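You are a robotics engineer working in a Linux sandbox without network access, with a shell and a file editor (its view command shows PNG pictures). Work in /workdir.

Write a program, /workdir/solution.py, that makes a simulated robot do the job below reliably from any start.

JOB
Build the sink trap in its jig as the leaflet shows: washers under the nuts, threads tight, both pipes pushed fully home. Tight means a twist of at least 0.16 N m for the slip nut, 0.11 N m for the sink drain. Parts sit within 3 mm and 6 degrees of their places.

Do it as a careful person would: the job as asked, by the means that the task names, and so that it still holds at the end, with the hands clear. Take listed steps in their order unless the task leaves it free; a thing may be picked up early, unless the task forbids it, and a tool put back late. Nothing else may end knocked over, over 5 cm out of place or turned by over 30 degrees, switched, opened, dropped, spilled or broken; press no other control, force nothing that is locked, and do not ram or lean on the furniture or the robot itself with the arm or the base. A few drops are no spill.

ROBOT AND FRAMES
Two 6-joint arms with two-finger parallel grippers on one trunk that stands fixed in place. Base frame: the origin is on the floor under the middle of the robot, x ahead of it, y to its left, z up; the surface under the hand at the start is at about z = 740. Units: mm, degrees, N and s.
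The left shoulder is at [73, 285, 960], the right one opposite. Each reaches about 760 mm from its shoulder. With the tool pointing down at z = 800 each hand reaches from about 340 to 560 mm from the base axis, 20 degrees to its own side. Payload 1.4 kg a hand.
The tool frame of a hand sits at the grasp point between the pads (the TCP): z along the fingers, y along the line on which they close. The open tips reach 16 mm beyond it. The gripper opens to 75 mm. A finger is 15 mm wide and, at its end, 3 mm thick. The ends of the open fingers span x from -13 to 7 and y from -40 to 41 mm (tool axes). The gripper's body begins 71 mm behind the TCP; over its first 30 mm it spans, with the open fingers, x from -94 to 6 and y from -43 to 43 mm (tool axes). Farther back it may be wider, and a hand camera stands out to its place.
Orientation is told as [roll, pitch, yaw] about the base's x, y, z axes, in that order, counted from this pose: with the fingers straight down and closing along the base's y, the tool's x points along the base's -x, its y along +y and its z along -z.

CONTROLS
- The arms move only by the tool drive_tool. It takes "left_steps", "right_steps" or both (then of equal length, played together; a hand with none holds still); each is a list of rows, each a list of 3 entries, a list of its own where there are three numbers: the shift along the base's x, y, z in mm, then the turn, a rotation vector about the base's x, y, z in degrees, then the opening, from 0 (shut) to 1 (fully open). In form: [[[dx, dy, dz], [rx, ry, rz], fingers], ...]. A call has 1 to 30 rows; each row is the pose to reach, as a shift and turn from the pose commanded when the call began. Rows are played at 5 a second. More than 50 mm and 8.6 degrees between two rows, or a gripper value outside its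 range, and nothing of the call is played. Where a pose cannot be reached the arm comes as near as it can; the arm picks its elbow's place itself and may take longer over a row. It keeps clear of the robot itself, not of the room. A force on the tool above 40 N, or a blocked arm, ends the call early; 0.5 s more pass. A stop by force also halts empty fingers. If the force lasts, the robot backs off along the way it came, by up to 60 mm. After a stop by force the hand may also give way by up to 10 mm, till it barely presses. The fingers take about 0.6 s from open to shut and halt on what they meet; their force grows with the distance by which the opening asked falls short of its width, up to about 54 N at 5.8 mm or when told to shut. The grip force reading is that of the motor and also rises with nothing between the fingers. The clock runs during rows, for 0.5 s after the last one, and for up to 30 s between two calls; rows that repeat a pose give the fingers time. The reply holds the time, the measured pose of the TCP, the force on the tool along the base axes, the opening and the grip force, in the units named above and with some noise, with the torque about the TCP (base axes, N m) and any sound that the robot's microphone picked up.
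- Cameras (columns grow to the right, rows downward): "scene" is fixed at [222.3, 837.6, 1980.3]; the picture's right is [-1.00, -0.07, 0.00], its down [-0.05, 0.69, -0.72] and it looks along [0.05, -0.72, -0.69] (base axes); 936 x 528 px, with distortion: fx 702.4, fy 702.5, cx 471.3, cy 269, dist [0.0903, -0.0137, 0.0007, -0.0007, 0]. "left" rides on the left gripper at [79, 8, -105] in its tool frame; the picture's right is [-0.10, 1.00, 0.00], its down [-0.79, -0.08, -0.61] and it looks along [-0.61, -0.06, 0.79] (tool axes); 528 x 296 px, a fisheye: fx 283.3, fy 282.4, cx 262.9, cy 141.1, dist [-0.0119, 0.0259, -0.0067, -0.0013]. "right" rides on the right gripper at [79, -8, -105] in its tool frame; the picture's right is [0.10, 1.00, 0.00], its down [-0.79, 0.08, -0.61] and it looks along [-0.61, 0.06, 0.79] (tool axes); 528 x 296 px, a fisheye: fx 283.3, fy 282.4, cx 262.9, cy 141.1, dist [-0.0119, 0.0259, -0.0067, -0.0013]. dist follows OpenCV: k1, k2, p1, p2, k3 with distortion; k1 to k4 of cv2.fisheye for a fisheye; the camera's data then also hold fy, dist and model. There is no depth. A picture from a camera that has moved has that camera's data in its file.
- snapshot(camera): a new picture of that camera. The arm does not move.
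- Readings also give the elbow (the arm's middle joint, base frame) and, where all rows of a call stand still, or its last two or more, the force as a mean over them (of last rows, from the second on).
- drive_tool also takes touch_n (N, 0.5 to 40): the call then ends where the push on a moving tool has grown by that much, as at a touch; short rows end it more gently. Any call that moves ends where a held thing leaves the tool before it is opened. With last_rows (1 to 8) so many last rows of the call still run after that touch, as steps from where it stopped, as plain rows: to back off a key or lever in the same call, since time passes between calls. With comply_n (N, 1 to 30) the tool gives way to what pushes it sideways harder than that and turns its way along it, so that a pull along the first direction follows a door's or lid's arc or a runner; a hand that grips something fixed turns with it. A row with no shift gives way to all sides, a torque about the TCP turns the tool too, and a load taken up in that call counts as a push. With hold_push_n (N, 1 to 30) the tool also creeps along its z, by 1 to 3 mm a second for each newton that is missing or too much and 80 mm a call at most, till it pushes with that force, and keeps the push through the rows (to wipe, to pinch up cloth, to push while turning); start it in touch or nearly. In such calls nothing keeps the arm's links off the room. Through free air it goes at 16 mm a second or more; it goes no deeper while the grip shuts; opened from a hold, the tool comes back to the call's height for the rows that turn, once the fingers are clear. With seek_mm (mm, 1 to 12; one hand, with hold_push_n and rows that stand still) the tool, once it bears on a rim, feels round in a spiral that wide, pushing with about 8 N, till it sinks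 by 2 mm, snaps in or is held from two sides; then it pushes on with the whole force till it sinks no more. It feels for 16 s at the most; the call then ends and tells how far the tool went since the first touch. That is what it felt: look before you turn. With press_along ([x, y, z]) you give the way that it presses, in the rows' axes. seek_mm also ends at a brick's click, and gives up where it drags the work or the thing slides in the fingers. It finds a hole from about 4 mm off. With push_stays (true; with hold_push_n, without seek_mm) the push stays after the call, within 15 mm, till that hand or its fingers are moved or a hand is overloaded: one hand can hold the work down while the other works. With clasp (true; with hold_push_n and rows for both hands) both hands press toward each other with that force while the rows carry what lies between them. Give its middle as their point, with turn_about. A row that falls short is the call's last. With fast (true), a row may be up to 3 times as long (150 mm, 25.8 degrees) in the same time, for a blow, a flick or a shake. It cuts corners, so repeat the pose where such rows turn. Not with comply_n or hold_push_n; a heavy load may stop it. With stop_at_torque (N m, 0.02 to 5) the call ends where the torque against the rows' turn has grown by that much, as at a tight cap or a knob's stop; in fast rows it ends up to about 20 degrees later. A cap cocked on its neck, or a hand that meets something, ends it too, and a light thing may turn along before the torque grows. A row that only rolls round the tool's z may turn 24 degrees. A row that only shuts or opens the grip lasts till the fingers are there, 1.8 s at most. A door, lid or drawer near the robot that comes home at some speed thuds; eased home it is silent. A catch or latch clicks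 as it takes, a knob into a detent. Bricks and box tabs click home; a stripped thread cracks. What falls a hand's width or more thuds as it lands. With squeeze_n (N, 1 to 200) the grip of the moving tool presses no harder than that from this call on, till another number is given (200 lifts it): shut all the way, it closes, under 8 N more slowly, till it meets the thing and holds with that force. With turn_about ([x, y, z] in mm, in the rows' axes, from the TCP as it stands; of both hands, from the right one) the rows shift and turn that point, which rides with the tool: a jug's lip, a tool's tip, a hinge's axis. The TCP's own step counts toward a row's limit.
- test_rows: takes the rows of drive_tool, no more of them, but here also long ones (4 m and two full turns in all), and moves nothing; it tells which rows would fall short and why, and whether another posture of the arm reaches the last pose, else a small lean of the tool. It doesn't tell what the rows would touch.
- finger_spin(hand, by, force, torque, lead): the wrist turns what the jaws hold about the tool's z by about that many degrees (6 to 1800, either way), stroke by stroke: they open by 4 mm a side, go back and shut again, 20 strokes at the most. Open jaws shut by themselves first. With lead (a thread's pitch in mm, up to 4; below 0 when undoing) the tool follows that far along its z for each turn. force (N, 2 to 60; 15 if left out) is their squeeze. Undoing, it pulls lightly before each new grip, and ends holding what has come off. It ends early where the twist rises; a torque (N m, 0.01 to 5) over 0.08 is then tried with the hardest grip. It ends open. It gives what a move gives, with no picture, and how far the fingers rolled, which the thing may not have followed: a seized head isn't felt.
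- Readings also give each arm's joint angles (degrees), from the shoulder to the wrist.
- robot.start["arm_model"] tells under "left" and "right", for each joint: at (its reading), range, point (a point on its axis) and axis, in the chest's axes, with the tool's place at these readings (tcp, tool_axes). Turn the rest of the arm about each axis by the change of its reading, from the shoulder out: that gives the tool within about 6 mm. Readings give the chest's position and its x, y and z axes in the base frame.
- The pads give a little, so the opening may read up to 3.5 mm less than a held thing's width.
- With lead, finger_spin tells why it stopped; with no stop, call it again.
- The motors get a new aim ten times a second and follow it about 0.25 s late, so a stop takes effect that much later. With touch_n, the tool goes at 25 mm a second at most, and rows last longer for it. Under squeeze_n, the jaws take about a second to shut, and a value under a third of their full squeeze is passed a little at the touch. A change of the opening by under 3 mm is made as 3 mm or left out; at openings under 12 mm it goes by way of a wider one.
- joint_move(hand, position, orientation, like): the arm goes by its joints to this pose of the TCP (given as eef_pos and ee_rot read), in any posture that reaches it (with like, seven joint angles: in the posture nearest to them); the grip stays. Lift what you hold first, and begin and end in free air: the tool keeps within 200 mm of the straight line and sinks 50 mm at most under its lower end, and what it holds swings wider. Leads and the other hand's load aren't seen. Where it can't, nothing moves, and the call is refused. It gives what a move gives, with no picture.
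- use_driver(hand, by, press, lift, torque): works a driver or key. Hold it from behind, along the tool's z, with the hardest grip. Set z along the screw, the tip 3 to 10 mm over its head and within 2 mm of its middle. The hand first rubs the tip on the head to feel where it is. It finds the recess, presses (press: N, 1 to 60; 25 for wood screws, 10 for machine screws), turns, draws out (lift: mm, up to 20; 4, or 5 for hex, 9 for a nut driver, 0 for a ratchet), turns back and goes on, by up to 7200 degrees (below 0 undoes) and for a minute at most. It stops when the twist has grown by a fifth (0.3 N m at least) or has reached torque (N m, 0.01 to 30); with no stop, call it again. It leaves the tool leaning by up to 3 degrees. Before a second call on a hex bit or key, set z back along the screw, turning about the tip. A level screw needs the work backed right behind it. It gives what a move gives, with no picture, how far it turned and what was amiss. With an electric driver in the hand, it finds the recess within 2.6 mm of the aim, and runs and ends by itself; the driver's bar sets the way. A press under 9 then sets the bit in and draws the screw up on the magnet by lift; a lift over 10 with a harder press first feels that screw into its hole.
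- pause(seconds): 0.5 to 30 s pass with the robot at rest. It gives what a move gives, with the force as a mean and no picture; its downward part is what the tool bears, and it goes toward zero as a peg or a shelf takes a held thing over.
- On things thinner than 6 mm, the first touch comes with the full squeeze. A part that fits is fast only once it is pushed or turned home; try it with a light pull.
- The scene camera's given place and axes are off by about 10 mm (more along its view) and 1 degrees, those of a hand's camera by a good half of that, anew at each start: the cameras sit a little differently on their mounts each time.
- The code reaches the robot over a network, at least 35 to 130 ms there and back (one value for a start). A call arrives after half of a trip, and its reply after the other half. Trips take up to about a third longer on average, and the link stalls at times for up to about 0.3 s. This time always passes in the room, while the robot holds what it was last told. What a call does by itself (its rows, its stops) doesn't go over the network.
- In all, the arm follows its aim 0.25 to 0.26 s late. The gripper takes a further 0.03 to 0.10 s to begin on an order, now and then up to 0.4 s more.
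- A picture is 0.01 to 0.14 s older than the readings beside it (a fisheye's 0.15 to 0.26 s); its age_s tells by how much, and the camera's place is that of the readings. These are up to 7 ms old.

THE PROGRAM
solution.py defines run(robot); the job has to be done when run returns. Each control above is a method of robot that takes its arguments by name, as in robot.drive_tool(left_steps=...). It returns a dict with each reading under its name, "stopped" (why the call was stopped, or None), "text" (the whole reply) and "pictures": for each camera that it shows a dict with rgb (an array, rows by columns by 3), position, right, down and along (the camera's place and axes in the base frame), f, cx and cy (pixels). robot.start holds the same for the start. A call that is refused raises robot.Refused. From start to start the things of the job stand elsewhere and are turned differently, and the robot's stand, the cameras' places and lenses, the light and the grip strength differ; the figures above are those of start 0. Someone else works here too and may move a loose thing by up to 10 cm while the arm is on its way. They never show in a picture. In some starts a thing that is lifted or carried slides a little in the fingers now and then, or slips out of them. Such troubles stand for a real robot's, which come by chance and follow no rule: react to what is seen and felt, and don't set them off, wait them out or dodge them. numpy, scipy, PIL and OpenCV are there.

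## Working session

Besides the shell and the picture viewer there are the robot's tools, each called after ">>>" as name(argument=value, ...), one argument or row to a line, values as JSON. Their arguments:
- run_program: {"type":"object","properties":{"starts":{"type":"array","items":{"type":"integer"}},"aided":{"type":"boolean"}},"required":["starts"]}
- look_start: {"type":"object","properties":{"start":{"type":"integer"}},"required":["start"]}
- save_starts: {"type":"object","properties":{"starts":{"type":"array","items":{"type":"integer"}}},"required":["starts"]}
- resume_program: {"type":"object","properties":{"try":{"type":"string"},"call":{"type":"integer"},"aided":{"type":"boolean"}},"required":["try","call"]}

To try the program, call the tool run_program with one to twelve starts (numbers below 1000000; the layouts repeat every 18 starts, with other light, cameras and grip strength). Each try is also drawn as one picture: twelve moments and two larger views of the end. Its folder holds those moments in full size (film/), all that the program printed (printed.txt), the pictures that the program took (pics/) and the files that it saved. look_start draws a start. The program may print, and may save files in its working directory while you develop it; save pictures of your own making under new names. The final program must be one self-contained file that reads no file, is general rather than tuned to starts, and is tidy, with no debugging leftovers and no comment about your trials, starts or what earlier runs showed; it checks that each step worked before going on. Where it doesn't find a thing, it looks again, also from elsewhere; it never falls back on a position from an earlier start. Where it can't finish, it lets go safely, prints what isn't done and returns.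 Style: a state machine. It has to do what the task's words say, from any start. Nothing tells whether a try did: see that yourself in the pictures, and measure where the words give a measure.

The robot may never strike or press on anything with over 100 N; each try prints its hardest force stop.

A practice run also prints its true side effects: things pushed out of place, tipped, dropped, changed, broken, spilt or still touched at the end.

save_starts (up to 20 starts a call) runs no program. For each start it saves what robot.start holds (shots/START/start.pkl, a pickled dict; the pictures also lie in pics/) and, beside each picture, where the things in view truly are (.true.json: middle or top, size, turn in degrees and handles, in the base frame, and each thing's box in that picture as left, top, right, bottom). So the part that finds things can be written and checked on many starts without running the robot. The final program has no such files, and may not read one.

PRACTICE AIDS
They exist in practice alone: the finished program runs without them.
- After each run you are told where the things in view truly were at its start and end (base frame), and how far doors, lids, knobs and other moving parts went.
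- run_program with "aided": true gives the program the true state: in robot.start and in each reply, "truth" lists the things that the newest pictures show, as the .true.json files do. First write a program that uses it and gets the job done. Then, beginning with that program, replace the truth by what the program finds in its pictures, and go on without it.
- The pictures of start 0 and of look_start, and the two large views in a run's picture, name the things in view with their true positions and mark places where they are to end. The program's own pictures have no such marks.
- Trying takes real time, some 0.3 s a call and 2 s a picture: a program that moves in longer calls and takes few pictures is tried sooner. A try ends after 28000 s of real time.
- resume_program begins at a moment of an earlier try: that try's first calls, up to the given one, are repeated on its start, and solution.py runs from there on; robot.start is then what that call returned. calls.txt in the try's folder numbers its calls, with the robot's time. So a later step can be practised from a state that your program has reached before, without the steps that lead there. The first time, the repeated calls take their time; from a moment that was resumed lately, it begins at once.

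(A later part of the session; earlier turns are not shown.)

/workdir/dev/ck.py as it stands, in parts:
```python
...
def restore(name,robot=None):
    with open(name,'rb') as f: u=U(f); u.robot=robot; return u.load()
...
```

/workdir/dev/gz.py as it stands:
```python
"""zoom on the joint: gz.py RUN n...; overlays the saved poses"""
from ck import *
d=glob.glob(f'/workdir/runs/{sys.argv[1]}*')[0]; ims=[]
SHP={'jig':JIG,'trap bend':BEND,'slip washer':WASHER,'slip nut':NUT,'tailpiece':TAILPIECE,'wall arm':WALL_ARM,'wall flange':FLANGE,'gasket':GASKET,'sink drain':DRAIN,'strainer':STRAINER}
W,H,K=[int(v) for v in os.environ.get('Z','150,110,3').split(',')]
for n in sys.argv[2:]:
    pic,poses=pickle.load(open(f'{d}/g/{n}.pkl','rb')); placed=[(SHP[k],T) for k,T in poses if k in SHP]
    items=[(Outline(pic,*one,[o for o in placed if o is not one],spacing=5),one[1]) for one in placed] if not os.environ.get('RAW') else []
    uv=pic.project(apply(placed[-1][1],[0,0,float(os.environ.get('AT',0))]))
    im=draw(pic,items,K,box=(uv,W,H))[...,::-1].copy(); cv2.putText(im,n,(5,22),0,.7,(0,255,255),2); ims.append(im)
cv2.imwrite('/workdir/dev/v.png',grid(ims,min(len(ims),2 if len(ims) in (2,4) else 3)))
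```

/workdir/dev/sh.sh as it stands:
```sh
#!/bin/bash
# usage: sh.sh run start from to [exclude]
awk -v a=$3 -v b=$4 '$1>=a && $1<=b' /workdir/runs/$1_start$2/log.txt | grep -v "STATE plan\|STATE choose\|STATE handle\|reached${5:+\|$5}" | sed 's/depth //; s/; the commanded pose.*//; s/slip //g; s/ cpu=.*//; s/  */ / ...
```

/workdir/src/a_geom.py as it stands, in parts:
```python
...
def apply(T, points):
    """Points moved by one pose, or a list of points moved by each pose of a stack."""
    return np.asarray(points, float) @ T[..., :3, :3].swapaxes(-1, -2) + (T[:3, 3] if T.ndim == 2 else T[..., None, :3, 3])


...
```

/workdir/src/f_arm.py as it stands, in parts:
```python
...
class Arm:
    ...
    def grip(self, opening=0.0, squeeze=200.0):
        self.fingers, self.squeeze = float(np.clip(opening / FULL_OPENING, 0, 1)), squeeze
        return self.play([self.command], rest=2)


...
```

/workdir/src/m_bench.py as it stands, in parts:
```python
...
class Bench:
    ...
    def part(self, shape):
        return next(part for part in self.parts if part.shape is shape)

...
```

View /workdir/dev/v.png

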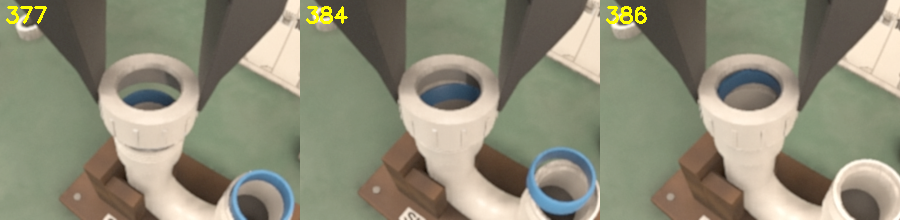

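```bash
cd /workdir/dev; for s in 97 65 91 101; do echo == $s; n=$(grep -n "STATE inspect" ../runs/070_start$s/log.txt | head -1 | cut -d: -f1); tail -n +$n ../runs/070_start$s/log.txt | grep "EXAMINED trap\|EXAMINED wall arm\| lean \| spin \|TROUBLE" | sed 's/EXAMINED//; s/  */ /g' | cut -c1-130; done
```

```text
== 97
1240 wall arm 0.1 0.1 2.6 bend [ 4.1 0.5 -0.1 0.5 -4.1 -0.7] arm 511 -30 887 y-88 t4
1244 trap bend 0.3 0.4 3.9 bend [ 4.1 0.2 -0.2 0.4 -3.8 -0.7] bend 510 75 817 y-90 t4
1258 spin 2.92
1263 spin 2.34
1268 spin 2.35
1273 spin 2.31
1278 spin 2.3
1290 wall arm 0.6 0.3 2.9 bend [ 4.6 -0.6 0.3 -0.3 -4.2 -0.6] arm 512 -30 887 y-88 t4
1296 trap bend 0.1 0.4 4.2 bend [ 4.4 -0.5 0.1 -0.2 -4.1 -0.7] bend 510 75 817 y-91 t4
1314 spin 2.58
1319 spin 2.36
1324 spin 2.24
1329 spin 2.16
1334 spin 2.1
1346 wall arm 0.6 0.5 3.3 bend [ 4.1 -0.6 0.4 -0.4 -3.6 -0.6] arm 512 -30 886 y-88 t4
1350 trap bend -0.1 1.3 4.2 bend [ 5.2 -1.1 0.2 -0.5 -4. -0.9] bend 510 75 817 y-91 t4
1367 spin 2.73
1372 spin 2.56
1377 spin 2.51
1382 spin 2.49
1387 spin 2.47
1399 wall arm 0.6 0.6 2.7 bend [ 4.4 -0.8 0.5 -0.7 -4.1 -0.9] arm 512 -30 886 y-88 t4
1406 trap bend -0.2 0.7 4.1 bend [ 4.5 -0.9 0.4 -0.3 -4.1 -0.6] bend 510 75 817 y-90 t4
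1420 spin 2.52
1425 spin 2.16
1430 spin 2.08
1435 spin 2.01
1440 spin 1.99
1453 wall arm 0.6 0.6 3.7 bend [ 4.2 -1. 0.7 -0.6 -3.6 -0.6] arm 513 -31 886 y-88 t4
1458 trap bend -0.3 0.8 4.1 bend [ 4.5 -1.1 0.4 -0.5 -4. -1. ] bend 510 75 817 y-90 t4
1472 spin 2.86
1477 spin 2.34
1482 spin 2.29
1487 spin 2.28
1492 spin 2.21
1504 wall arm 0.6 0.6 3.3 bend [ 4.2 -1.1 0.8 -1.2 -3.7 -0.2] arm 515 -31 886 y-88 t4
1508 trap bend -0.3 0.6 3.8 bend [ 4. -1.8 0.5 -1.3 -3.5 -0.3] bend 510 75 817 y-90 t4
1520 spin 2.7
1525 spin 2.27
1530 spin 2.17
1535 spin 2.2
1540 spin 2.08
1552 wall arm 0.6 0.6 2.7 bend [ 4.1 -1.7 0.9 -1.8 -4. -0.2] arm 515 -31 886 y-88 t4
1557 trap bend -0.3 1.4 4.2 bend [ 5.1 -2.2 0.5 -1.8 -3.8 -0.1] bend 510 75 817 y-90 t4
1557 lean [ 3.53 -1.82]
1581 wall arm 0.6 0.6 3.8 bend [ 0.8 -1.6 0.3 -1.5 -0.2 0. ] arm 515 -35 879 y-88 t2
1587 trap bend -0.2 0.2 1.4 bend [ 0.4 -1.5 0.2 -1.3 -0.2 -0.2] bend 510 74 817 y-90 t2
1605 spin 2.44
1610 spin 2.12
1615 spin 2.14
1620 spin 2.04
1625 spin 2.06
1637 wall arm 0.6 0.6 4.0 bend [-0.4 -1.7 0.6 -1.6 0.8 -0.1] arm 515 -36 878 y-88 t2
1642 trap bend -0.5 0.4 1.5 bend [-0.4 -1.8 0.5 -1.4 0.4 -0.5] bend 510 75 817 y-90 t2
1642 lean [-0.66 -1.35]
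1669 wall arm 0.6 0.6 3.3 bend [-0.4 -0.3 0.3 -0.8 0.5 -0.7] arm 514 -36 878 y-88 t1
1675 trap bend -0.2 0.0 1.0 bend [-0.6 -0.8 0.2 -0.7 0.6 -0.5] bend 510 75 817 y-90 t1
1714 wall arm 0.3 0.6 2.6 bend [-0.8 -1.5 0.2 -1.2 1.4 0.1] arm 515 -36 876 y-88 t2
1719 trap bend -0.1 0.6 2.0 bend [-1.4 -1.9 0.1 -1.3 1.6 -0. ] bend 510 75 817 y-90 t2
== 65
1546 wall arm -0.3 0.1 0.4 bend [-3.8 1.4 -0.1 1.8 3.5 0.1] arm 507 -238 872 y-90 t4
1551 trap bend 0.3 0.9 4.0 bend [-4.3 0.9 -0.2 1.6 3.7 0.2] bend 509 -125 817 y-90 t4
1551 lean [-3.98 1.56]
1578 wall arm -0.3 0.1 0.5 bend [-0.3 1. -0.3 1.4 0.7 0.2] arm 507 -236 879 y-90 t2
1583 trap bend 0.2 0.6 1.7 bend [-0.6 0.9 -0.2 1.5 0.7 0.2] bend 510 -125 817 y-90 t2
1583 lean [-0.99 1.5 ]
1605 wall arm -0.3 0.1 0.2 bend [-0.5 0.7 -0.3 0.4 0.6 0. ] arm 509 -236 878 y-90 t1
1610 trap bend 0.2 0.2 0.8 bend [-0.5 0.4 -0.2 0.3 0.7 -0.2] bend 510 -125 817 y-90 t1
1610 lean [-0.91 0.31]
1633 wall arm -0.3 0.1 0.2 bend [-0.3 0.8 -0.3 0.9 0.7 -0.2] arm 508 -235 879 y-91 t1
1638 trap bend 0.3 0.7 1.1 bend [-0.6 0.1 -0.3 0.8 0.7 -0.2] bend 510 -125 817 y-90 t1
1638 lean [-0.96 0.8 ]
1660 wall arm -0.3 0.1 0.4 bend [-0.3 0.7 -0.2 1.2 0.5 -0. ] arm 508 -236 879 y-90 t1
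1665 trap bend 0.2 0.6 1.2 bend [-0.2 0.6 -0.2 1.1 0.4 -0.3] bend 510 -125 817 y-90 t1
1665 lean [-0.67 1.1 ]
1686 wall arm -0.3 0.1 0.4 bend [-0.7 0.8 -0.2 0.5 0.6 -0.2] arm 509 -236 879 y-91 t1
1691 trap bend 0.2 0.4 0.8 bend [-0.2 0.7 -0.2 0.5 0.5 -0.2] bend 510 -125 817 y-90 t1
1691 lean [-0.79 0.48]
1715 wall arm -0.3 0.1 0.5 bend [-0.2 0.7 -0.4 1. 0.5 0. ] arm 508 -236 879 y-90 t1
1719 trap bend 0.3 0.6 1.0 bend [-0.1 0.3 -0.3 0.8 0.4 -0.4] bend 510 -125 817 y-90 t1
1756 wall arm -0.2 0.1 0.7 bend [-0.3 0.5 0.2 1. 0.5 -0.2] arm 508 -236 878 y-90 t1
1762 trap bend -0.2 0.8 1.2 bend [-0.7 0.1 0.2 1. 0.7 -0.1] bend 510 -125 817 y-90 t1
1762 lean [-1. 0.95]
1784 wall arm -0.2 0.1 0.9 bend [-0.4 0.7 0.1 1.3 0.6 0. ] arm 508 -236 878 y-90 t1
1790 trap bend -0.1 0.9 1.2 bend [-0.3 0.1 0.1 0.9 0.5 -0.4] bend 510 -125 817 y-90 t1
== 91
1292 wall arm 0.4 0.1 0.7 bend [-1.8 1.5 0.1 1.7 2.1 -0.1] arm 508 -137 875 y-90 t3
1297 trap bend -0.0 0.6 2.5 bend [-2.1 0.8 0.1 1.4 2. -0.4] bend 510 -25 817 y-90 t3
1297 lean [-2.28 1.38]
1321 wall arm 0.3 0.1 0.7 bend [-0.2 1.1 0.3 1.8 0. -0. ] arm 507 -134 880 y-90 t2
1326 trap bend -0.2 1.0 1.5 bend [-0.6 0.6 0.2 1.5 0. -0.3] bend 510 -25 817 y-90 t2
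1326 lean [-0.29 1.51]
1351 wall arm 0.3 0.1 0.8 bend [-0.8 0.4 0.4 0.4 0.9 -0.2] arm 510 -136 878 y-90 t1
1356 trap bend -0.3 0.3 0.9 bend [-0.9 -0.3 0.3 0. 0.9 -0.4] bend 510 -25 817 y-90 t1
1356 lean [-1.11 0.02]
1380 wall arm 0.3 0.1 0.8 bend [-1.2 0.2 0.4 0.7 1.4 -0.1] arm 508 -136 878 y-90 t1
1385 trap bend -0.3 0.8 1.3 bend [-0.7 0.2 0.4 1. 0.8 -0.1] bend 510 -25 817 y-90 t1
1385 lean [-1.07 0.97]
1406 wall arm 0.2 0.1 0.9 bend [-0.7 0.6 0.5 1.2 1.3 0. ] arm 508 -136 878 y-90 t1
1410 trap bend -0.3 0.9 1.2 bend [-0.6 -0.1 0.3 0.7 0.8 -0.4] bend 510 -25 817 y-90 t1
1410 lean [-1.08 0.75]
1432 wall arm 0.2 0.1 0.8 bend [-0.4 0.8 0.4 1.2 0.9 -0.3] arm 508 -136 878 y-90 t1
1437 trap bend -0.2 0.9 1.3 bend [-0.9 -0. 0.2 0.9 0.9 -0.3] bend 510 -25 817 y-90 t1
1437 lean [-1.14 0.89]
1463 wall arm 0.1 0.1 0.8 bend [-0.3 0.9 0.3 1.2 0.8 0.6] arm 508 -135 879 y-90 t1
1468 trap bend -0.2 0.8 1.0 bend [-0.3 0. 0.2 0.8 0.5 -0. ] bend 510 -25 817 y-90 t1
1505 wall arm -0.1 0.2 0.8 bend [0.1 0.7 0.3 1.2 0.8 0. ] arm 508 -135 879 y-90 t1
1510 trap bend -0.1 0.8 1.2 bend [-0.6 0.1 0.2 1. 0.7 -0.1] bend 510 -25 817 y-90 t1
1510 lean [-0.99 0.96]
1532 wall arm -0.2 0.2 0.9 bend [-0.4 0.9 0.1 1.3 1. 0.3] arm 508 -135 879 y-90 t1
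1537 trap bend 0.0 0.9 1.2 bend [-0.4 0.1 -0. 0.9 0.8 -0.1] bend 510 -25 817 y-90 t1
1537 lean [-1.03 0.93]
1559 wall arm -0.2 0.2 0.9 bend [-0.4 0.6 -0. 1. 0.9 -0.1] arm 508 -135 879 y-90 t1
1564 trap bend -0.0 0.7 1.5 bend [-0.5 0.6 0.1 1.2 0.8 -0. ] bend 510 -25 817 y-90 t1
== 101
1322 wall arm -0.3 0.1 0.7 bend [-3.6 1.4 0.3 1.8 3.4 -0.1] arm 508 -238 873 y-90 t4
1327 trap bend -0.0 1.1 3.9 bend [-4.1 0.7 0.1 1.6 3.5 0. ] bend 509 -125 817 y-90 t4
1327 lean [-3.78 1.6 ]
1353 wall arm -0.3 0.1 0.8 bend [-1.2 1.2 0.1 1.4 1.3 -0.4] arm 507 -236 878 y-90 t2
1359 trap bend 0.0 0.6 2.0 bend [-0.8 1.1 0. 1.7 1. -0.4] bend 509 -125 817 y-90 t2
1359 lean [-1.21 1.7 ]
1381 wall arm -0.2 0.1 0.8 bend [-1.3 0.5 0.1 0.3 1.4 0.2] arm 509 -236 878 y-90 t1
1386 trap bend -0.0 0.1 1.1 bend [-0.9 0.3 0. 0.4 1. -0.3] bend 510 -125 817 y-90 t1
1386 lean [-1.22 0.39]
1410 wall arm -0.3 0.1 0.9 bend [-0. 1.2 0.1 1.6 0.4 -0.1] arm 508 -236 878 y-90 t1
1416 trap bend -0.1 0.7 1.4 bend [-0.5 0.5 0.1 1.2 0.8 -0.3] bend 510 -125 817 y-90 t1
1416 lean [-1.04 1.15]
1438 wall arm -0.3 0.1 0.8 bend [-0.4 0.2 0. 0.1 0.6 -0.3] arm 510 -236 878 y-90 t1
1443 trap bend 0.0 0.2 0.9 bend [-0.7 0.1 0. 0. 0.8 -0.4] bend 510 -125 817 y-90 t1
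1443 lean [-1.09 0.05]
1465 wall arm -0.3 0.1 0.8 bend [-0.1 0.4 0.2 0.3 0.6 -0.4] arm 510 -236 878 y-90 t1
1470 trap bend -0.1 0.3 1.2 bend [-1. -0.1 0.1 0.2 1.2 -0.1] bend 510 -125 817 y-90 t1
1470 lean [-1.45 0.19]
1492 wall arm -0.3 0.1 0.7 bend [-0.3 -0. 0.1 0.6 0.9 -0.1] arm 509 -236 878 y-90 t1
1497 trap bend -0.1 0.8 1.2 bend [-0.5 0.1 0.1 0.8 0.8 -0.4] bend 510 -125 817 y-90 t1
1497 lean [-1.06 0.84]
1517 wall arm -0.3 0.1 0.7 bend [-0.7 -0.2 0.2 0.5 1.1 -0.1] arm 508 -236 878 y-90 t1
1522 trap bend -0.1 0.7 1.3 bend [-0.8 0.1 0.1 0.8 1. -0.4] bend 510 -125 817 y-90 t1
1522 lean [-1.23 0.82]
1546 wall arm -0.3 0.1 0.7 bend [-0.3 0.4 0.2 0.9 0.8 -0.4] arm 509 -236 878 y-90 t1
1551 trap bend -0.0 0.7 1.5 bend [-1.1 0.1 0.1 0.7 1.4 0. ] bend 510 -125 817 y-90 t1
1551 lean [-1.62 0.7 ]
1578 wall arm -0.3 0.1 0.8 bend [-0.8 0.2 0. 0.7 1.1 0.2] arm 508 -236 878 y-90 t1
1583 trap bend 0.1 0.7 1.4 bend [-1. 0. -0.1 0.7 1.2 -0.1] bend 510 -125 817 y-90 t1
1610 wall arm -0.3 0.2 0.8 bend [-0.2 0.6 0. 1. 0.6 -0.1] arm 509 -236 878 y-90 t1
1615 trap bend 0.0 0.6 1.2 bend [-0.8 0.1 -0. 0.7 0.9 -0.2] bend 510 -125 817 y-90 t1
```

```bash
cd /workdir/dev; for s in 65 91 92 93 95 96 97 98 101 103 107; do echo "== $s $(awk '/STATE push_home wall arm/{f=1} f&&/ spin /{printf "%s ",$3} f&&/ grasp /{printf "[%s t%d] ",$4,$5} f&&/ push /{p=$3} /EXAMINED wall arm/{if(f){print "push",p, $(NF-1); exit}}' ../runs/070_start$s/log.txt) | $(grep "EXAMINED wall arm" ../runs/070_start$s/log.txt | awk '{printf "%s ",$(NF-1)}')"; done; W=150 bash sh.sh 070 97 1244 1290 | head -30
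```

```text
== 65 [right t19] -0.33 push 24.0 y-91 | y-91 y-90 y-90 y-90 y-91 y-90 y-91 y-90 y-90 y-90 
== 91 [right t19] 0.01 push 28.0 y-90 | y-90 y-90 y-90 y-90 y-90 y-90 y-90 y-90 y-90 y-90 y-90 
== 92 [left t33] -0.25 push 24.0 y-90 | y-90 y-90 y-90 y-90 
== 93 [right t25] -0.38 push 20.0 y-91 | y-91 y-91 y-90 y-90 y-90 
== 95 [right t36] 0.42 push 24.0 y-89 | y-89 y-90 y-90 y-90 y-90 y-90 y-90 y-90 y-90 y-90 
== 96 [right t30] -0.63 push 20.0 y-91 | y-91 y-91 y-91 y-91 y-91 y-91 y-91 y-91 y-91 y-91 y-91 
== 97 [left t25] -2.32 -1.38 -0.11 push 28.0 y-88 | y-88 y-88 y-88 y-88 y-88 y-88 y-88 y-88 y-88 y-88 y-88 y-88 
== 98 [right t32] -0.88 -0.55 push 24.0 y-90 | y-90 y-90 y-90 y-90 y-90 y-90 y-90 y-90 y-90 y-90 y-90 y-89 
== 101 [right t19] -0.15 push 24.0 y-91 | y-91 y-90 y-90 y-90 y-90 y-90 y-90 y-90 y-90 y-90 y-90 y-90 
== 103 [right t19] -0.99 -0.27 push 28.0 y-90 | y-90 y-90 y-90 y-90 y-90 y-90 y-90 y-90 y-90 y-90 
== 107 [right t3] -0.43 push 28.0 y-134 | y-134 y-134 y-134 y-134 y-134 y-134 y-134 y-134 y-135 y-135 y-134 
1244 #gauge l jig 0.95/452 bend 0.99/129 washer 0.00/1 washer 0.00/1 nut 0.81/80 nut 0.86/96 tailpiece 0.75/16 arm 0.94/80 flange 0.22/9 gasket 0.00/0
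1244 #watched 2 [ 4.1 0.2 -0.2 0.4 -3.8 -0.7]
1244 EXAMINED trap bend 0.3 0.4 3.9 bend [ 4.1 0.2 -0.2 0.4 -3.8 -0.7] bend 510 75 817 y-90 t4
1244 STATE swing_back trap bend t=2204
1244 grasp 428.45 left 35.29 32.0 0
1248 #gauge l jig 1.00/83 bend 0.00/0 washer 0.00/0 washer 0.00/5 nut 0.00/0 nut 0.74/42 tailpiece 0.00/0 arm 0.87/118 flange 0.63/115 gasket 0.00/0 d
1250 #gauge l jig 0.99/77 bend 0.00/0 washer 0.00/0 washer 0.00/8 nut 0.00/0 nut 0.84/51 tailpiece 0.00/0 arm 0.92/118 flange 0.48/128 gasket 0.00/0 d
1253 #gauge l jig 0.95/92 bend 0.00/0 washer 0.00/0 washer 0.00/11 nut 0.00/0 nut 0.81/62 tailpiece 0.00/0 arm 0.88/121 flange 0.70/123 gasket 0.00/0 
1258 #gauge l jig 0.96/97 bend 0.00/0 washer 0.00/0 washer 0.00/12 nut 0.00/0 nut 0.86/66 tailpiece 0.00/0 arm 0.86/78 flange 0.40/84 gasket 0.00/0 dr
1258 spin 2.92
1263 #gauge l jig 0.94/99 bend 0.00/0 washer 0.00/0 washer 0.00/12 nut 0.00/0 nut 0.70/66 tailpiece 0.00/0 arm 0.84/80 flange 0.51/86 gasket 0.00/0 dr
1263 spin 2.34
1268 #gauge l jig 0.96/98 bend 0.00/0 washer 0.00/0 washer 0.00/13 nut 0.00/0 nut 0.83/66 tailpiece 0.00/0 arm 0.91/79 flange 0.44/85 gasket 0.00/0 dr
1268 spin 2.35
1273 #gauge l jig 0.96/98 bend 0.00/0 washer 0.00/0 washer 0.00/13 nut 0.00/0 nut 0.68/65 tailpiece 0.00/0 arm 0.85/80 flange 0.57/86 gasket 0.00/0 dr
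1273 spin 2.31
1278 #gauge l jig 0.94/99 bend 0.00/0 washer 0.00/0 washer 0.00/13 nut 0.00/0 nut 0.83/65 tailpiece 0.00/0 arm 0.91/76 flange 0.49/83 gasket 0.00/0 dr
1278 spin 2.3
1283 #gauge l jig 0.91/98 bend 0.00/0 washer 0.00/0 washer 0.00/13 nut 0.00/0 nut 0.72/65 tailpiece 0.00/0 arm 0.86/80 flange 0.56/84 gasket 0.00/0 dr
1286 #gauge l jig 0.97/69 bend 0.00/0 washer 0.00/0 washer 0.00/8 nut 0.00/0 nut 1.00/44 tailpiece 0.00/0 arm 0.91/116 flange 0.50/129 gasket 0.00/0 d
1286 STATE inspect trap bend t=2250
1288 #gauge l jig 0.97/67 bend 1.00/15 washer 0.00/0 washer 0.00/6 nut 0.00/0 nut 0.66/106 tailpiece 0.00/0 arm 0.91/100 flange 0.57/97 gasket 0.00/0 
1288 #watched 1 [-0.1 -0. -0.6 -0.8 -0.1 3. ]
1290 #gauge l jig 0.91/274 bend 0.94/106 washer 0.00/0 washer 0.00/2 nut 0.81/78 nut 0.80/79 tailpiece 0.73/22 arm 0.84/92 flange 0.15/26 gasket 0.00/
1290 #watched 2 [-0.1 -0. -0.5 -0.7 -0.1 2.8]
1290 EXAMINED wall arm 0.6 0.3 2.9 bend [ 4.6 -0.6 0.3 -0.3 -4.2 -0.6] arm 512 -30 887 y-88 t4
```

```bash
cd /workdir/dev; f() { W=${W:-175} bash sh.sh 070 $1 $2 $3 "$4" | sed 's/washer [0-9.]*\/[0-9]* //g; s/drift \[[^]]*\]//; s/#gauge/#/; s/tailpiece/tp/g'; }; n=$(grep "STATE bring tailpiece" ../runs/070_start93/log.txt | head -1 | cut -d' ' -f1); f 93 $((n-14)) 750 "advance" | cut -c1-130
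```

```text
685 spotted tp 0.67 [-1.5 -3.7 2.5 -1.7 0. 0.5]
687 # r tp 0.73/161  tp [ 0.2 0.8 -0.2 -0.1 -0. 0.1]
689 # r tp 0.62/177  tp [-0.1 0.4 -0.1 0.2 0. 0.1]
692 # r tp 0.71/186  tp [-1.2 -0.1 -0.4 0.1 -0. -2.9]
694 closed 30.8 32 59.1
696 # r tp 0.72/121  tp [ 0.1 0.3 0.2 -0.1 -2.4 0.3]
696 PLAN tp place r z56 t52 j3=89 o22
696 STATE bring tp t=1246
700 # r jig 0.00/0 bend 0.00/0 nut 0.77/99 nut 0.00/0 tp 0.79/121  tp [-0.7 -0.3 0.6 0.2 1. -0
700 look -49.2 side 0.4 tilt 2.2 F [-4. -4. -2.] roll 4.5
700 STATE insert tp t=1260
702 # r jig 0.00/0 bend 0.00/0 nut 0.86/98 nut 0.00/0 tp 0.81/121  tp [ 0.1 -0.1 0.3 -0. 1.8 0. ]
702 look -47.1 side 0.5 tilt 14.5 F [-6. -4. -2.] roll 4.4
711 # r jig 0.00/0 bend 0.00/0 nut 0.84/99 nut 0.00/0 tp 0.83/122  tp [-0. 0. 0. 0. 0.2 -0. ] b
711 look -43.8 side 1.0 tilt 14.2 F [-1. -2. -2.] roll 4.6
714 # r jig 0.00/0 bend 0.00/0 nut 0.86/98 nut 0.00/0 tp 0.76/122  tp [ 0. -0. 0. 0. 0.3 -0.1] 
714 look -43.3 side 1.4 tilt 14.1 F [-2. -1. -1.] roll 4.3
715 shaken 0
716 # r jig 0.00/0 bend 0.00/0 nut 0.66/138 nut 0.00/0 tp 0.77/115  tp [-0.1 0. 0.1 0. 0.1 -0. 
716 look -34.1 side 22.9 tilt 5.4 F [0. 1. 1.] roll -1.4
717 shaken 0
718 # r jig 1.00/12 bend 1.00/23 nut 0.87/207 nut 0.00/0 tp 0.77/119  tp [-0. -0.1 0. -0.1 -
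718 look -7.6 side 39.8 tilt 12.0 F [-3. 0. -0.] roll 4.1
719 shaken 0
720 # r jig 0.92/48 bend 0.92/116 nut 0.74/149 nut 0.91/156 tp 0.88/121  tp [-0.2 0.2 0.1 0.
720 look 25.6 side 44.6 tilt 8.9 F [-3. 2. 1.] roll 3.9
721 # r jig 0.92/48 bend 0.89/114 nut 0.78/143 nut 0.92/158 tp 0.88/121  tp [-0. 0.1 -0. 0.1 -
721 look 25.4 side 44.7 tilt 8.6 F [-3. 2. 1.] roll 3.7
722 STATE push_home tp t=1295
722 grasp 365.89 right 90.81 32 0
725 path right 3 22.0 0.12
729 # r jig 1.00/11 bend 0.83/151 nut 0.76/120 nut 0.80/148 tp 0.00/65  tp [0. 0. 0. 0. 0. 0.
733 # r jig 0.82/11 bend 0.69/197 nut 0.76/143 nut 0.77/177 tp 0.00/73  tp [ 0. -0. -0. 0. 0. -0
736 # r jig 0.00/0 bend 0.73/205 nut 0.85/149 nut 0.82/154 tp 0.06/72  tp [ 0. -0. -0.1 0.2 0.1 
736 TROUBLE the tp is not to be seen between the fingers
736 STATE recover tp t=1318
738 STATE examine tp t=1323
738 path right 2 22.0 0.12
742 # l jig 0.92/230 bend 0.86/58 nut 0.76/112 nut 0.96/26 tp 0.15/131  tp [ 0.1 0.5 1.9 -3.7 
742 #watched 0 [-0.1 -0.8 1.9 -3.7 0.6 0. ]
744 # l jig 0.91/197 bend 0.92/112 nut 0.72/120 nut 0.80/137 tp 0.18/138  tp [ 0.2 -0.3 0.2 0.8
744 #watched 0 [ 0.5 -0.1 0.2 0.8 -0.9 0. ]
746 # l jig 0.92/149 bend 0.92/64 nut 0.73/112 nut 0.67/106 tp 0.29/127  tp [-0.1 -0.1 -1.1 1.9 2
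746 #watched 0 [-1. 0.6 -1.1 1.9 2.3 -0. ]
749 # l jig 0.87/103 bend 0.98/112 nut 0.91/109 nut 0.92/105 tp 0.07/131  tp [ 0.1 -0.5 -0.2 1
749 #watched 0 [-0. 0.1 -0.2 1.5 0.4 0. ]
749 TROUBLE the tp is not in the trap
749 STATE recover tp t=1358
750 STATE search tp t=1360
```

```bash
cd /workdir/dev; cat > f.sh <<'E'
#!/bin/bash
# f.sh run start from to exclude
W=400 bash /workdir/dev/sh.sh $1 $2 $3 $4 "$5" | sed 's/washer 0.00\/[0-9]* //g; s/[a-z]* 0.00\/[0-9] //g; s/drift \[.*//; s/#gauge/#/; s/tailpiece/tp/g' | cut -c1-${W:-130}
E
chmod +x f.sh; ./f.sh 070 93 711 715 gauge; n=$(grep "STATE bring tailpiece" ../runs/070_start65/log.txt | head -1 | cut -d' ' -f1); ./f.sh 070 65 $n 846 "gauge"; for s in 65 91 92 93 95 96 97 98 101 103 107; do echo "== $s"; awk '/STATE insert/{f=1; printf "%s: ",$4} f&&/ look /{sub(/.*depth /,""); printf "%s/%s/%s r%s; ",$1,$3,$5,$NF} f&&/shaken/{printf "S%s ",$3} /STATE push_home|TROUBLE/{if(f)print ""; f=0}' ../runs/070_start$s/log.txt | sed 's/\.[0-9]//g'; done
```

```text
711 look -43.8 side 1.0 tilt 14.2 F [-1. -2. -2.] roll 4.6
712 advance 0 -44.1 side 1.1 tilt 14.2 F [-2. -1. -2.] roll 4.6
713 advance 0 -43.5 side 2.1 tilt 14.1 F [-2. -1. -1.] roll 4.6
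714 look -43.3 side 1.4 tilt 14.1 F [-2. -1. -1.] roll 4.3
715 shaken 0
784 PLAN tp place r z53 t87 j3=135 o22
784 STATE bring tp t=1404
789 look -52.2 side 7.1 tilt 1.7 F [ 0. -1. 2.] roll 3.9
789 STATE insert tp t=1419
798 look -48.2 side 7.3 tilt 14.7 F [-0. 0. -1.] roll 4.1
807 look -45.9 side 7.0 tilt 14.0 F [-1. -0. 0.] roll 4.0
816 look -43.3 side 3.4 tilt 13.6 F [-1. -0. -1.] roll 4.6
819 look -43.7 side 1.1 tilt 13.7 F [ 0. -1. 0.] roll 5.0
820 advance 0 -41.5 side 1.1 tilt 13.6 F [-0. -0. -1.] roll 5.0
821 advance 0 -39.7 side 2.1 tilt 13.0 F [-1. -0. -1.] roll 5.0
822 advance 0 -37.1 side 1.0 tilt 13.6 F [-1. -1. -1.] roll 5.0
823 advance 0 -35.1 side 0.7 tilt 13.0 F [-1. -1. -0.] roll 5.0
824 advance 0 -34.6 side 0.3 tilt 13.3 F [-1. -2. -1.] roll 5.0
825 advance 0 -34.6 side 1.4 tilt 12.9 F [-1. -1. -2.] roll 5.0
826 advance 0 -31.2 side 1.3 tilt 13.4 F [ 1. -0. -2.] roll 5.0
827 look -34.4 side 2.6 tilt 11.6 F [ 1. -0. -2.] roll 3.5
828 shaken 0
829 look -3.1 side 12.9 tilt 13.5 F [-1. -1. 0.] roll 2.2
830 look -3.5 side 12.8 tilt 13.6 F [-1. -1. 0.] roll 2.2
831 STATE push_home tp t=1468
831 grasp 325.34 right 32.33 32 0
832 SOUND heard thud
844 TROUBLE the tp is not to be seen between the fingers
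844 STATE recover tp t=1489
846 STATE examine tp t=1494
== 65
tailpiece: -48/7/14 r4; -45/7/14 r4; -43/3/13 r4; -43/1/13 r5; -34/2/11 r3; S0 -3/12/13 r2; -3/12/13 r2; 
tailpiece: -48/0/10 r1; -44/0/10 r1; -34/1/10 r1; S0 -9/6/9 r0; S0 -0/0/2 r-5; -0/0/2 r-5; 
wall: -48/0/12 r-3; -42/0/12 r-3; -33/0/12 r-3; S0 -17/2/5 r4; S0 -0/2/1 r4; -0/3/1 r4; 
== 91
tailpiece: -45/0/13 r4; -46/0/12 r4; -34/0/12 r3; S0 -10/3/9 r0; S0 0/1/1 r-4; 0/1/2 r-5; 
wall: -46/0/12 r-3; -43/1/12 r-3; -43/0/12 r-3; -34/0/12 r-2; S0 -18/3/6 r4; S0 -0/2/1 r4; -0/1/1 r4; 
== 92
tailpiece: -48/0/10 r1; -42/0/10 r1; -30/2/10 r2; S0 -15/0/5 r-2; S0 1/0/1 r-2; 1/0/1 r-3; 
wall: -47/1/12 r-2; -43/1/12 r-3; -33/1/12 r-2; S0 -18/4/8 r1; S0 -6/2/0 r2; S0 0/2/0 r3; 0/2/0 r3; 
== 93
tailpiece: -47/0/14 r4; -43/1/14 r4; -43/1/14 r4; S0 -34/22/5 r-1; S0 -7/39/12 r4; S0 25/44/8 r3; 25/44/8 r3; 
tailpiece: -47/0/12 r2; -42/0/12 r2; -34/0/12 r2; S0 -14/1/3 r-4; S0 0/0/1 r-5; -0/0/2 r-5; 
wall: -48/0/12 r-3; -43/0/12 r-3; -33/0/12 r-3; S0 -18/2/6 r4; S0 -1/1/1 r4; -1/1/1 r4; 
== 95
tailpiece: -48/1/12 r3; -42/0/12 r3; -34/1/10 r2; S0 -22/2/4 r-5; S0 -12/2/0 r-5; S0 -2/2/1 r-4; -2/2/1 r-4; 
wall: -48/0/12 r-3; -44/0/12 r-3; -31/1/12 r-3; S0 -15/2/4 r4; S0 -2/1/1 r4; -2/1/1 r4; 
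== 96
tailpiece: -43/2/14 r5; -42/0/13 r4; -33/1/13 r4; S0 -18/4/6 r-2; S0 -3/2/0 r-3; -3/3/0 r-3; 
wall: -46/0/12 r-3; -43/0/13 r-3; -33/0/11 r-3; S0 -7/2/12 r-3; S0 4/1/7 r-3; 4/1/7 r-3; 
== 97
tailpiece: -47/0/13 r4; -43/0/13 r4; -32/0/13 r4; S0 -15/2/7 r-2; S0 0/2/1 r-3; 0/2/1 r-3; 
wall: -47/0/11 r-2; -43/0/11 r-2; -34/2/11 r-2; S0 -19/3/6 r3; S0 -2/1/1 r4; -2/1/1 r4; 
== 98
tailpiece: -48/1/14 r5; -43/1/14 r5; -33/3/14 r5; S0 -18/3/8 r-0; S0 -5/1/1 r-3; S0 -1/2/1 r-2; -1/2/1 r-2; 
wall: -47/1/12 r-3; -44/0/12 r-3; -33/0/12 r-3; S0 -10/2/12 r-3; S0 4/2/8 r-3; 4/1/8 r-3; 
== 101
tailpiece: -46/0/12 r2; -43/0/11 r2; -34/1/10 r1; S0 -9/0/2 r-5; S0 -1/0/2 r-5; -2/1/2 r-5; 
wall: -47/1/13 r-3; -43/0/13 r-3; -33/1/12 r-3; S0 -16/2/5 r4; S0 -0/1/1 r4; -0/1/1 r4; 
== 103
tailpiece: -45/1/13 r3; -42/0/11 r3; -31/0/11 r3; S0 -15/0/4 r-4; S0 -0/0/1 r-4; -0/0/1 r-4; 
wall: -49/0/12 r-3; -41/0/12 r-3; -29/2/13 r-2; S0 -15/3/4 r4; S0 -1/1/1 r4; -1/1/1 r4; 
== 107
tailpiece: -46/1/12 r3; -42/0/12 r3; -32/0/11 r3; S0 -14/1/4 r-4; S0 0/2/2 r-5; 0/2/3 r-5; 
wall: -46/0/12 r-3; -44/0/12 r-2; -33/1/12 r-2; S0 -17/2/9 r0; S0 -9/2/1 r3; S0 -2/1/0 r3; -2/1/0 r3; 
```

```bash
cd /workdir/dev; Z=330,250,1 python gz.py 070_start65 789 827 829; ./f.sh 070 65 784 830 "advance" | grep "#"
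```

```text
784 # r tp 0.60/212 
789 # r tp 0.54/209 
798 # r nut 0.41/27 tp 0.50/208 
807 # r nut 0.32/38 tp 0.65/207 
816 # r nut 0.29/90 tp 0.63/207 
819 # r nut 0.27/96 tp 0.72/203 
827 # r nut 0.55/87 tp 0.71/133 
829 # r bend 0.37/35 nut 0.57/75 nut 0.57/28 tp 0.66/128 
830 # r bend 0.43/35 nut 0.59/71 nut 0.64/28 tp 0.55/134 
```

View /workdir/dev/v.png

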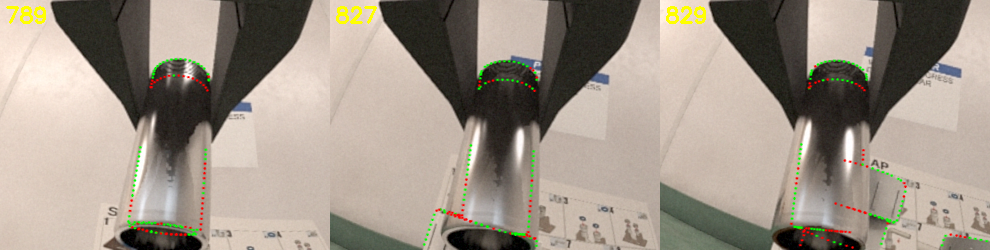

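```bash
cd /workdir/dev; grep -h "PLAN tailpiece" ../runs/070_start65/log.txt | cut -c1-200; for s in 91 92 93 95 96 97 98 101 103 107; do echo "$s: $(grep -h "PLAN tailpiece place\|PLAN wall arm place\|PLAN wall flange place\|PLAN sink drain place" ../runs/070_start$s/log.txt | sed 's/.*PLAN //; s/place //; s/ o[0-9]*$//; s/wall //; s/sink //' | tr '\n' ';')"; done; ./f.sh 070 65 740 784 "advance\|gauge"; cat > why.py <<'E'
from ck import *
def seen_off(b,p,arm,grip):
    seen=apply(inv(grip@arm.seat),p.in_sight); return np.degrees(np.arctan2(seen[:2],seen[2])).round(0)
E
python - <<'E'
from why import *
for s in (65,91,92,93,95,96,97,98,101,103,107):
    out=[]
    for f in sorted(glob.glob(f'/workdir/runs/070_start{s}/ck_*_bring.pkl'),key=lambda f:int(f.split('_')[-2])):
        job,st=restore(f); m=job.move; out.append('%s%s'%(job.part.name.split()[-1][:3],seen_off(job.bench,job.part,m.arm,m.grip).astype(int).tolist()))
    print(s,' '.join(out).replace(', ',','))
E
```

```text
204 PLAN tailpiece pick r z35 t30 j3=113 o8 | put r z35 t22 j3=111 o22
218 PLAN tailpiece put r z35 t24 j3=113 o22
767 PLAN tailpiece pick r z54 t0 j3=69 o22 | place r z55 t88 j3=123 o22
784 PLAN tailpiece place r z53 t87 j3=135 o22
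950 PLAN tailpiece pick r z55 t22 j3=130 o22 | place r z55 t64 j3=82 o22
964 PLAN tailpiece place r z53 t63 j3=82 o22
91: tailpiece r z73 t56 j3=67;arm l z75 t76 j3=104;flange r z3 t58 j3=88;drain l z38 t50 j3=81;
92: tailpiece l z56 t52 j3=85;arm l z75 t62 j3=122;flange r z3 t82 j3=134;drain l z39 t47 j3=98;
93: tailpiece r z56 t52 j3=89;tailpiece l z55 t48 j3=78;arm l z75 t75 j3=120;flange r z4 t69 j3=95;drain l z37 t43 j3=86;
95: tailpiece l z55 t47 j3=87;arm l z75 t76 j3=109;flange r z2 t85 j3=126;drain l z37 t49 j3=76;
96: tailpiece r z55 t53 j3=98;arm l z74 t91 j3=82;flange r z3 t63 j3=94;drain l z38 t44 j3=77;
97: tailpiece l z53 t47 j3=85;arm l z75 t76 j3=131;flange r z3 t76 j3=134;drain l z38 t48 j3=103;
98: tailpiece r z55 t71 j3=117;arm l z75 t90 j3=67;flange r z4 t67 j3=94;drain l z38 t53 j3=62;
101: tailpiece l z55 t95 j3=108;arm l z75 t90 j3=65;flange r z4 t67 j3=97;drain l z45 t53 j3=53;
103: tailpiece r z57 t42 j3=79;arm l z75 t75 j3=80;flange r z3 t49 j3=93;drain r z37 t53 j3=104;drain r z38 t39 j3=83;
107: tailpiece r z56 t40 j3=115;arm r z51 t1 j3=106;flange r z4 t22 j3=115;drain r z38 t24 j3=106;
740 stroke -40.0 -1.67 twist 0.08 w 51.1
741 stroke -80.0 -1.67 twist 0.12 w 51.1
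742 stroke -120.0 -1.67 twist 0.09 w 51.1
748 stroke -40.0 -1.09 twist 0.16 w 50.5
749 stroke -80.0 -1.09 twist 0.4 w 51.0
758 stroke -20.0 -0.48 twist 0.53 w 50.5
762 STATE examine nut t=1365
762 EXAMINED nut -0.2 0.1 0.6 bend [-3.6 0.1 0.1 0.3 3.9 -0.6] nut 509 -168 858 y-15 t4
762 STATE look_for_thread tp t=1365
765 thread 0.65 1.0
767 thread 0.67 1.63
767 PLAN tp pick r z54 t0 j3=69 o22 | place r z55 t88 j3=123 o22
771 spotted tp 0.54 [ 1.4 -9. -5. -4.1 -4.1 0.4]
779 closed 30.9 32 54.5
784 PLAN tp place r z53 t87 j3=135 o22
784 STATE bring tp t=1404
65 ben[10,-20] was[-1,-12] was[-1,-12] nut[-1,-11] nut[-1,-11] tai[3,-30] tai[-3,8] arm[30,8] fla[-1,-11] gas[5,-13] dra[-2,-25] str[0,-18]
91 ben[9,-20] was[1,-14] was[1,-13] nut[1,-14] nut[1,-12] tai[-1,6] arm[28,7] fla[0,-3] gas[7,-14] dra[0,-22] str[2,-19]
92 ben[9,-24] was[-3,-14] was[-3,-14] nut[-3,-13] nut[-3,-14] tai[0,2] arm[20,2] fla[-2,-3] gas[-8,-15] dra[-4,-22] str[-3,-19]
93 ben[10,-19] was[-2,-11] was[-1,-10] nut[-2,-11] nut[-1,-10] tai[0,-25] tai[0,4] arm[24,6] fla[-2,-7] gas[-7,-12] dra[-3,-19] str[-1,-17]
95 ben[8,-26] was[-1,-10] was[-1,-8] was[-1,-10] was[-2,-14] nut[-1,-10] nut[-1,-10] tai[-2,-24] arm[25,8] fla[-3,-3] gas[4,-16] dra[-2,-18] str[-1,-16]
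96 ben[9,-21] was[2,-13] was[1,-13] nut[1,-16] nut[1,-13] tai[3,-28] arm[26,22] fla[1,-12] gas[6,-14] dra[0,-23] str[1,-20]
97 ben[8,-20] was[-2,-14] was[-2,-14] nut[-1,-13] nut[-1,-13] tai[1,0] arm[28,7] fla[-1,-4] gas[-6,-16] dra[-3,-23] str[0,-21]
98 ben[10,-20] was[2,-14] was[0,-13] nut[2,-13] nut[0,-12] tai[3,-31] arm[30,18] fla[0,-11] gas[6,-13] dra[1,-22] str[1,-20]
101 ben[9,-20] was[-2,-12] was[-2,-12] nut[-2,-12] nut[-2,-11] tai[-4,-29] arm[32,12] fla[-2,-11] gas[3,-12] dra[-2,-23] str[-1,-17]
103 ben[11,-21] was[1,-12] was[1,-11] nut[0,-11] nut[1,-11] tai[-1,2] arm[26,7] fla[1,-11] gas[-4,-13] dra[2,-22] dra[2,-19] str[1,-17]
107 ben[9,-12] was[0,-10] was[0,-9] nut[0,-13] nut[0,-9] tai[-2,1] arm[0,-14] fla[-1,7] gas[6,-13] dra[1,-17] str[0,-15]
```

```bash
cd /workdir/dev; grep -h "STOPPED\|REACH" ../runs/070_start{89,97,103,107}/log.txt | cut -c1-230; echo; ./f.sh 070 97 122 140 advance; echo; ./f.sh 070 107 940 975 "advance"
```

```text
563 REACH right hand out of reach, approached as far as the arm can row 20 (row 20: the arm would meet the robot's body; short by 3.0 mm and 4.0 degrees)
943 REACH right hand out of reach, approached as far as the arm can row 17 (row 17: the arm would meet the robot's body; short by 3.0 mm and 3.0 degrees)
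136 STOPPED drive_tool stopped in row 25 (right hand): the force on the tool passed its limit at 40 N (the readings are from after the stop); the commanded pose is now the measured one
1016 STOPPED drive_tool stopped in row 21 (right hand): the held thing left the tool; the commanded pose is now the measured one
1284 STOPPED drive_tool stopped in row 11 (right hand): the held thing left the tool; the commanded pose is now the measured one
957 STOPPED drive_tool stopped in row 1 (right hand): the force on the tool passed its limit at 40 N (the readings are from after the stop); the commanded pose is now the measured one
958 STOPPED drive_tool stopped in row 1 (right hand): the force on the tool passed its limit at 40 N (the readings are from after the stop); the commanded pose is now the measured one

125 spotted strainer 0.81 [-0.1 0.5 -4.6 0.6 2.5 1.5]
127 # r strainer 0.81/134 
129 # r strainer 0.80/148 
134 # r strainer 0.82/141 
136 STOPPED drive_tool stopped in row 25 (right hand): the force on the tool passed its limit at 40 N (the readings are from after
136 TROUBLE the right hand ran into something
136 STATE recover strainer t=332
138 PLAN strainer None
138 STATE make_room strainer t=336
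138 STATE leave_be strainer t=336
138 PLAN trap bend pick l z80 t2 j3=91 o22 | pass>r z97 | place r z97 t30 j3=66 o22

943 spotted gasket 0.78 [ 2.5 -4.6 4.1 -1.6 0.6 -0. ]
945 # r gasket 0.82/139 
947 # r gasket 0.81/136 
956 # r gasket 0.80/131 
957 STOPPED drive_tool stopped in row 1 (right hand): the force on the tool passed its limit at 40 N (the readings are from after 
957 closed 6.9 7.0 0.0
958 STOPPED drive_tool stopped in row 1 (right hand): the force on the tool passed its limit at 40 N (the readings are from after 
958 TROUBLE the hand was stopped while lifting the gasket
958 STATE recover gasket t=1764
961 # r gasket 0.81/119 
961 PLAN gasket place r z19 t38 j3=126 o22
961 STATE bring gasket t=1767
966 # r nut 0.55/29 tp 0.73/158 arm 0.83/18 gasket 0.88/117 
966 look -24.4 side 0.9 tilt 1.4 F [-0. 1. 2.] roll 4.2
966 STATE drop_in gasket t=1777
975 # r nut 0.53/55 tp 0.72/138 arm 0.87/23 gasket 0.87/117 
975 look -15.4 side 1.0 tilt 2.3 F [-1. -0. 0.] roll 4.4
```

```bash
cd /workdir/dev; ./f.sh 070 103 1000 1024 advance; echo ...; ./f.sh 070 103 1240 1330 "gauge\|advance" | head -50; echo; ./f.sh 070 89 552 566 "still"; ./f.sh 070 89 935 945
```

```text
1002 spotted sink drain 0.79 [-1.7 -2.2 -1.7 -0.1 0.6 0.3]
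1004 # r drain 0.74/233 
1006 # r drain 0.78/251 
1012 # r drain 0.81/266 
1013 closed 56.6 58 51.9
1015 # r drain 0.79/248 
1015 PLAN sink drain place r z37 t53 j3=104 o17
1015 STATE bring sink drain t=1849
1016 STOPPED drive_tool stopped in row 21 (right hand): the held thing left the tool
1016 SOUND heard thud
1016 TROUBLE the right arm was stopped on its way
1016 STATE recover sink drain t=1855
1017 STATE search sink drain t=1856
...
1241 stroke -45.0 -0.69 twist 0.08 w 57.4
1242 stroke -90.0 -0.69 twist 0.07 w 57.4
1248 stroke -45.0 -0.64 twist 0.09 w 57.2
1249 stroke -90.0 -0.64 twist 0.1 w 57.2
1255 stroke -45.0 -0.37 twist 0.07 w 57.2
1256 stroke -90.0 -0.37 twist 0.07 w 57.2
1262 stroke -45.0 -0.14 twist 0.05 w 57.0
1263 stroke -90.0 -0.14 twist 0.1 w 57.0
1269 stroke -45.0 0.29 twist 0.06 w 56.8
1270 stroke -90.0 0.29 twist 0.04 w 56.8
1276 stroke -45.0 0.56 twist 0.23 w 57.2
1277 stroke -90.0 0.56 twist 0.24 w 55.9
1284 STOPPED drive_tool stopped in row 11 (right hand): the held thing left the tool
1284 TROUBLE the hand was stopped while turning the sink drain
1284 STATE recover sink drain t=2445
1287 STATE examine sink drain t=2450
1291 #watched 1 [-0.2 0.7 -0.1 -1.1 0.2 0. ]
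1294 #watched 2 [-0. -0.2 0.6 -0.1 0.6 0. ]
1294 EXAMINED sink drain -0.6 0.2 0.6 bend [-4. 2. 0.4 2. 4. 0.4] drain 506 -94 949 y52 t4
1294 STATE tighten sink drain t=2462
1294 grasp 68.22 right 34.24 58 90
1304 stroke -45.0 0.44 twist 0.42 w 57.4
1310 stroke -20.0 0.64 twist 0.49 w 57.2
1314 STATE examine sink drain t=2495
1314 EXAMINED sink drain 0.3 0.1 0.3 bend [-4.5 1.5 0.4 1.4 4.5 0.4] drain 508 -93 949 y48 t4
1314 PLAN strainer pick r z32 t37 j3=87 o22 | place r z32 t39 j3=83 o22
1318 spotted strainer 0.84 [-1.6 1.6 0.8 -0.6 0.6 0. ]

563 REACH right hand out of reach, approached as far as the arm can row 20 (row 20: the arm would meet the robot's body; short by 
563 TROUBLE the right arm was stopped on its way
563 STATE recover washer t=1139
564 STATE search washer t=1140
943 REACH right hand out of reach, approached as far as the arm can row 17 (row 17: the arm would meet the robot's body; short by 
943 TROUBLE the right arm was stopped on its way
943 STATE give_up washer t=2062
945 STATE finish washer t=2064
```

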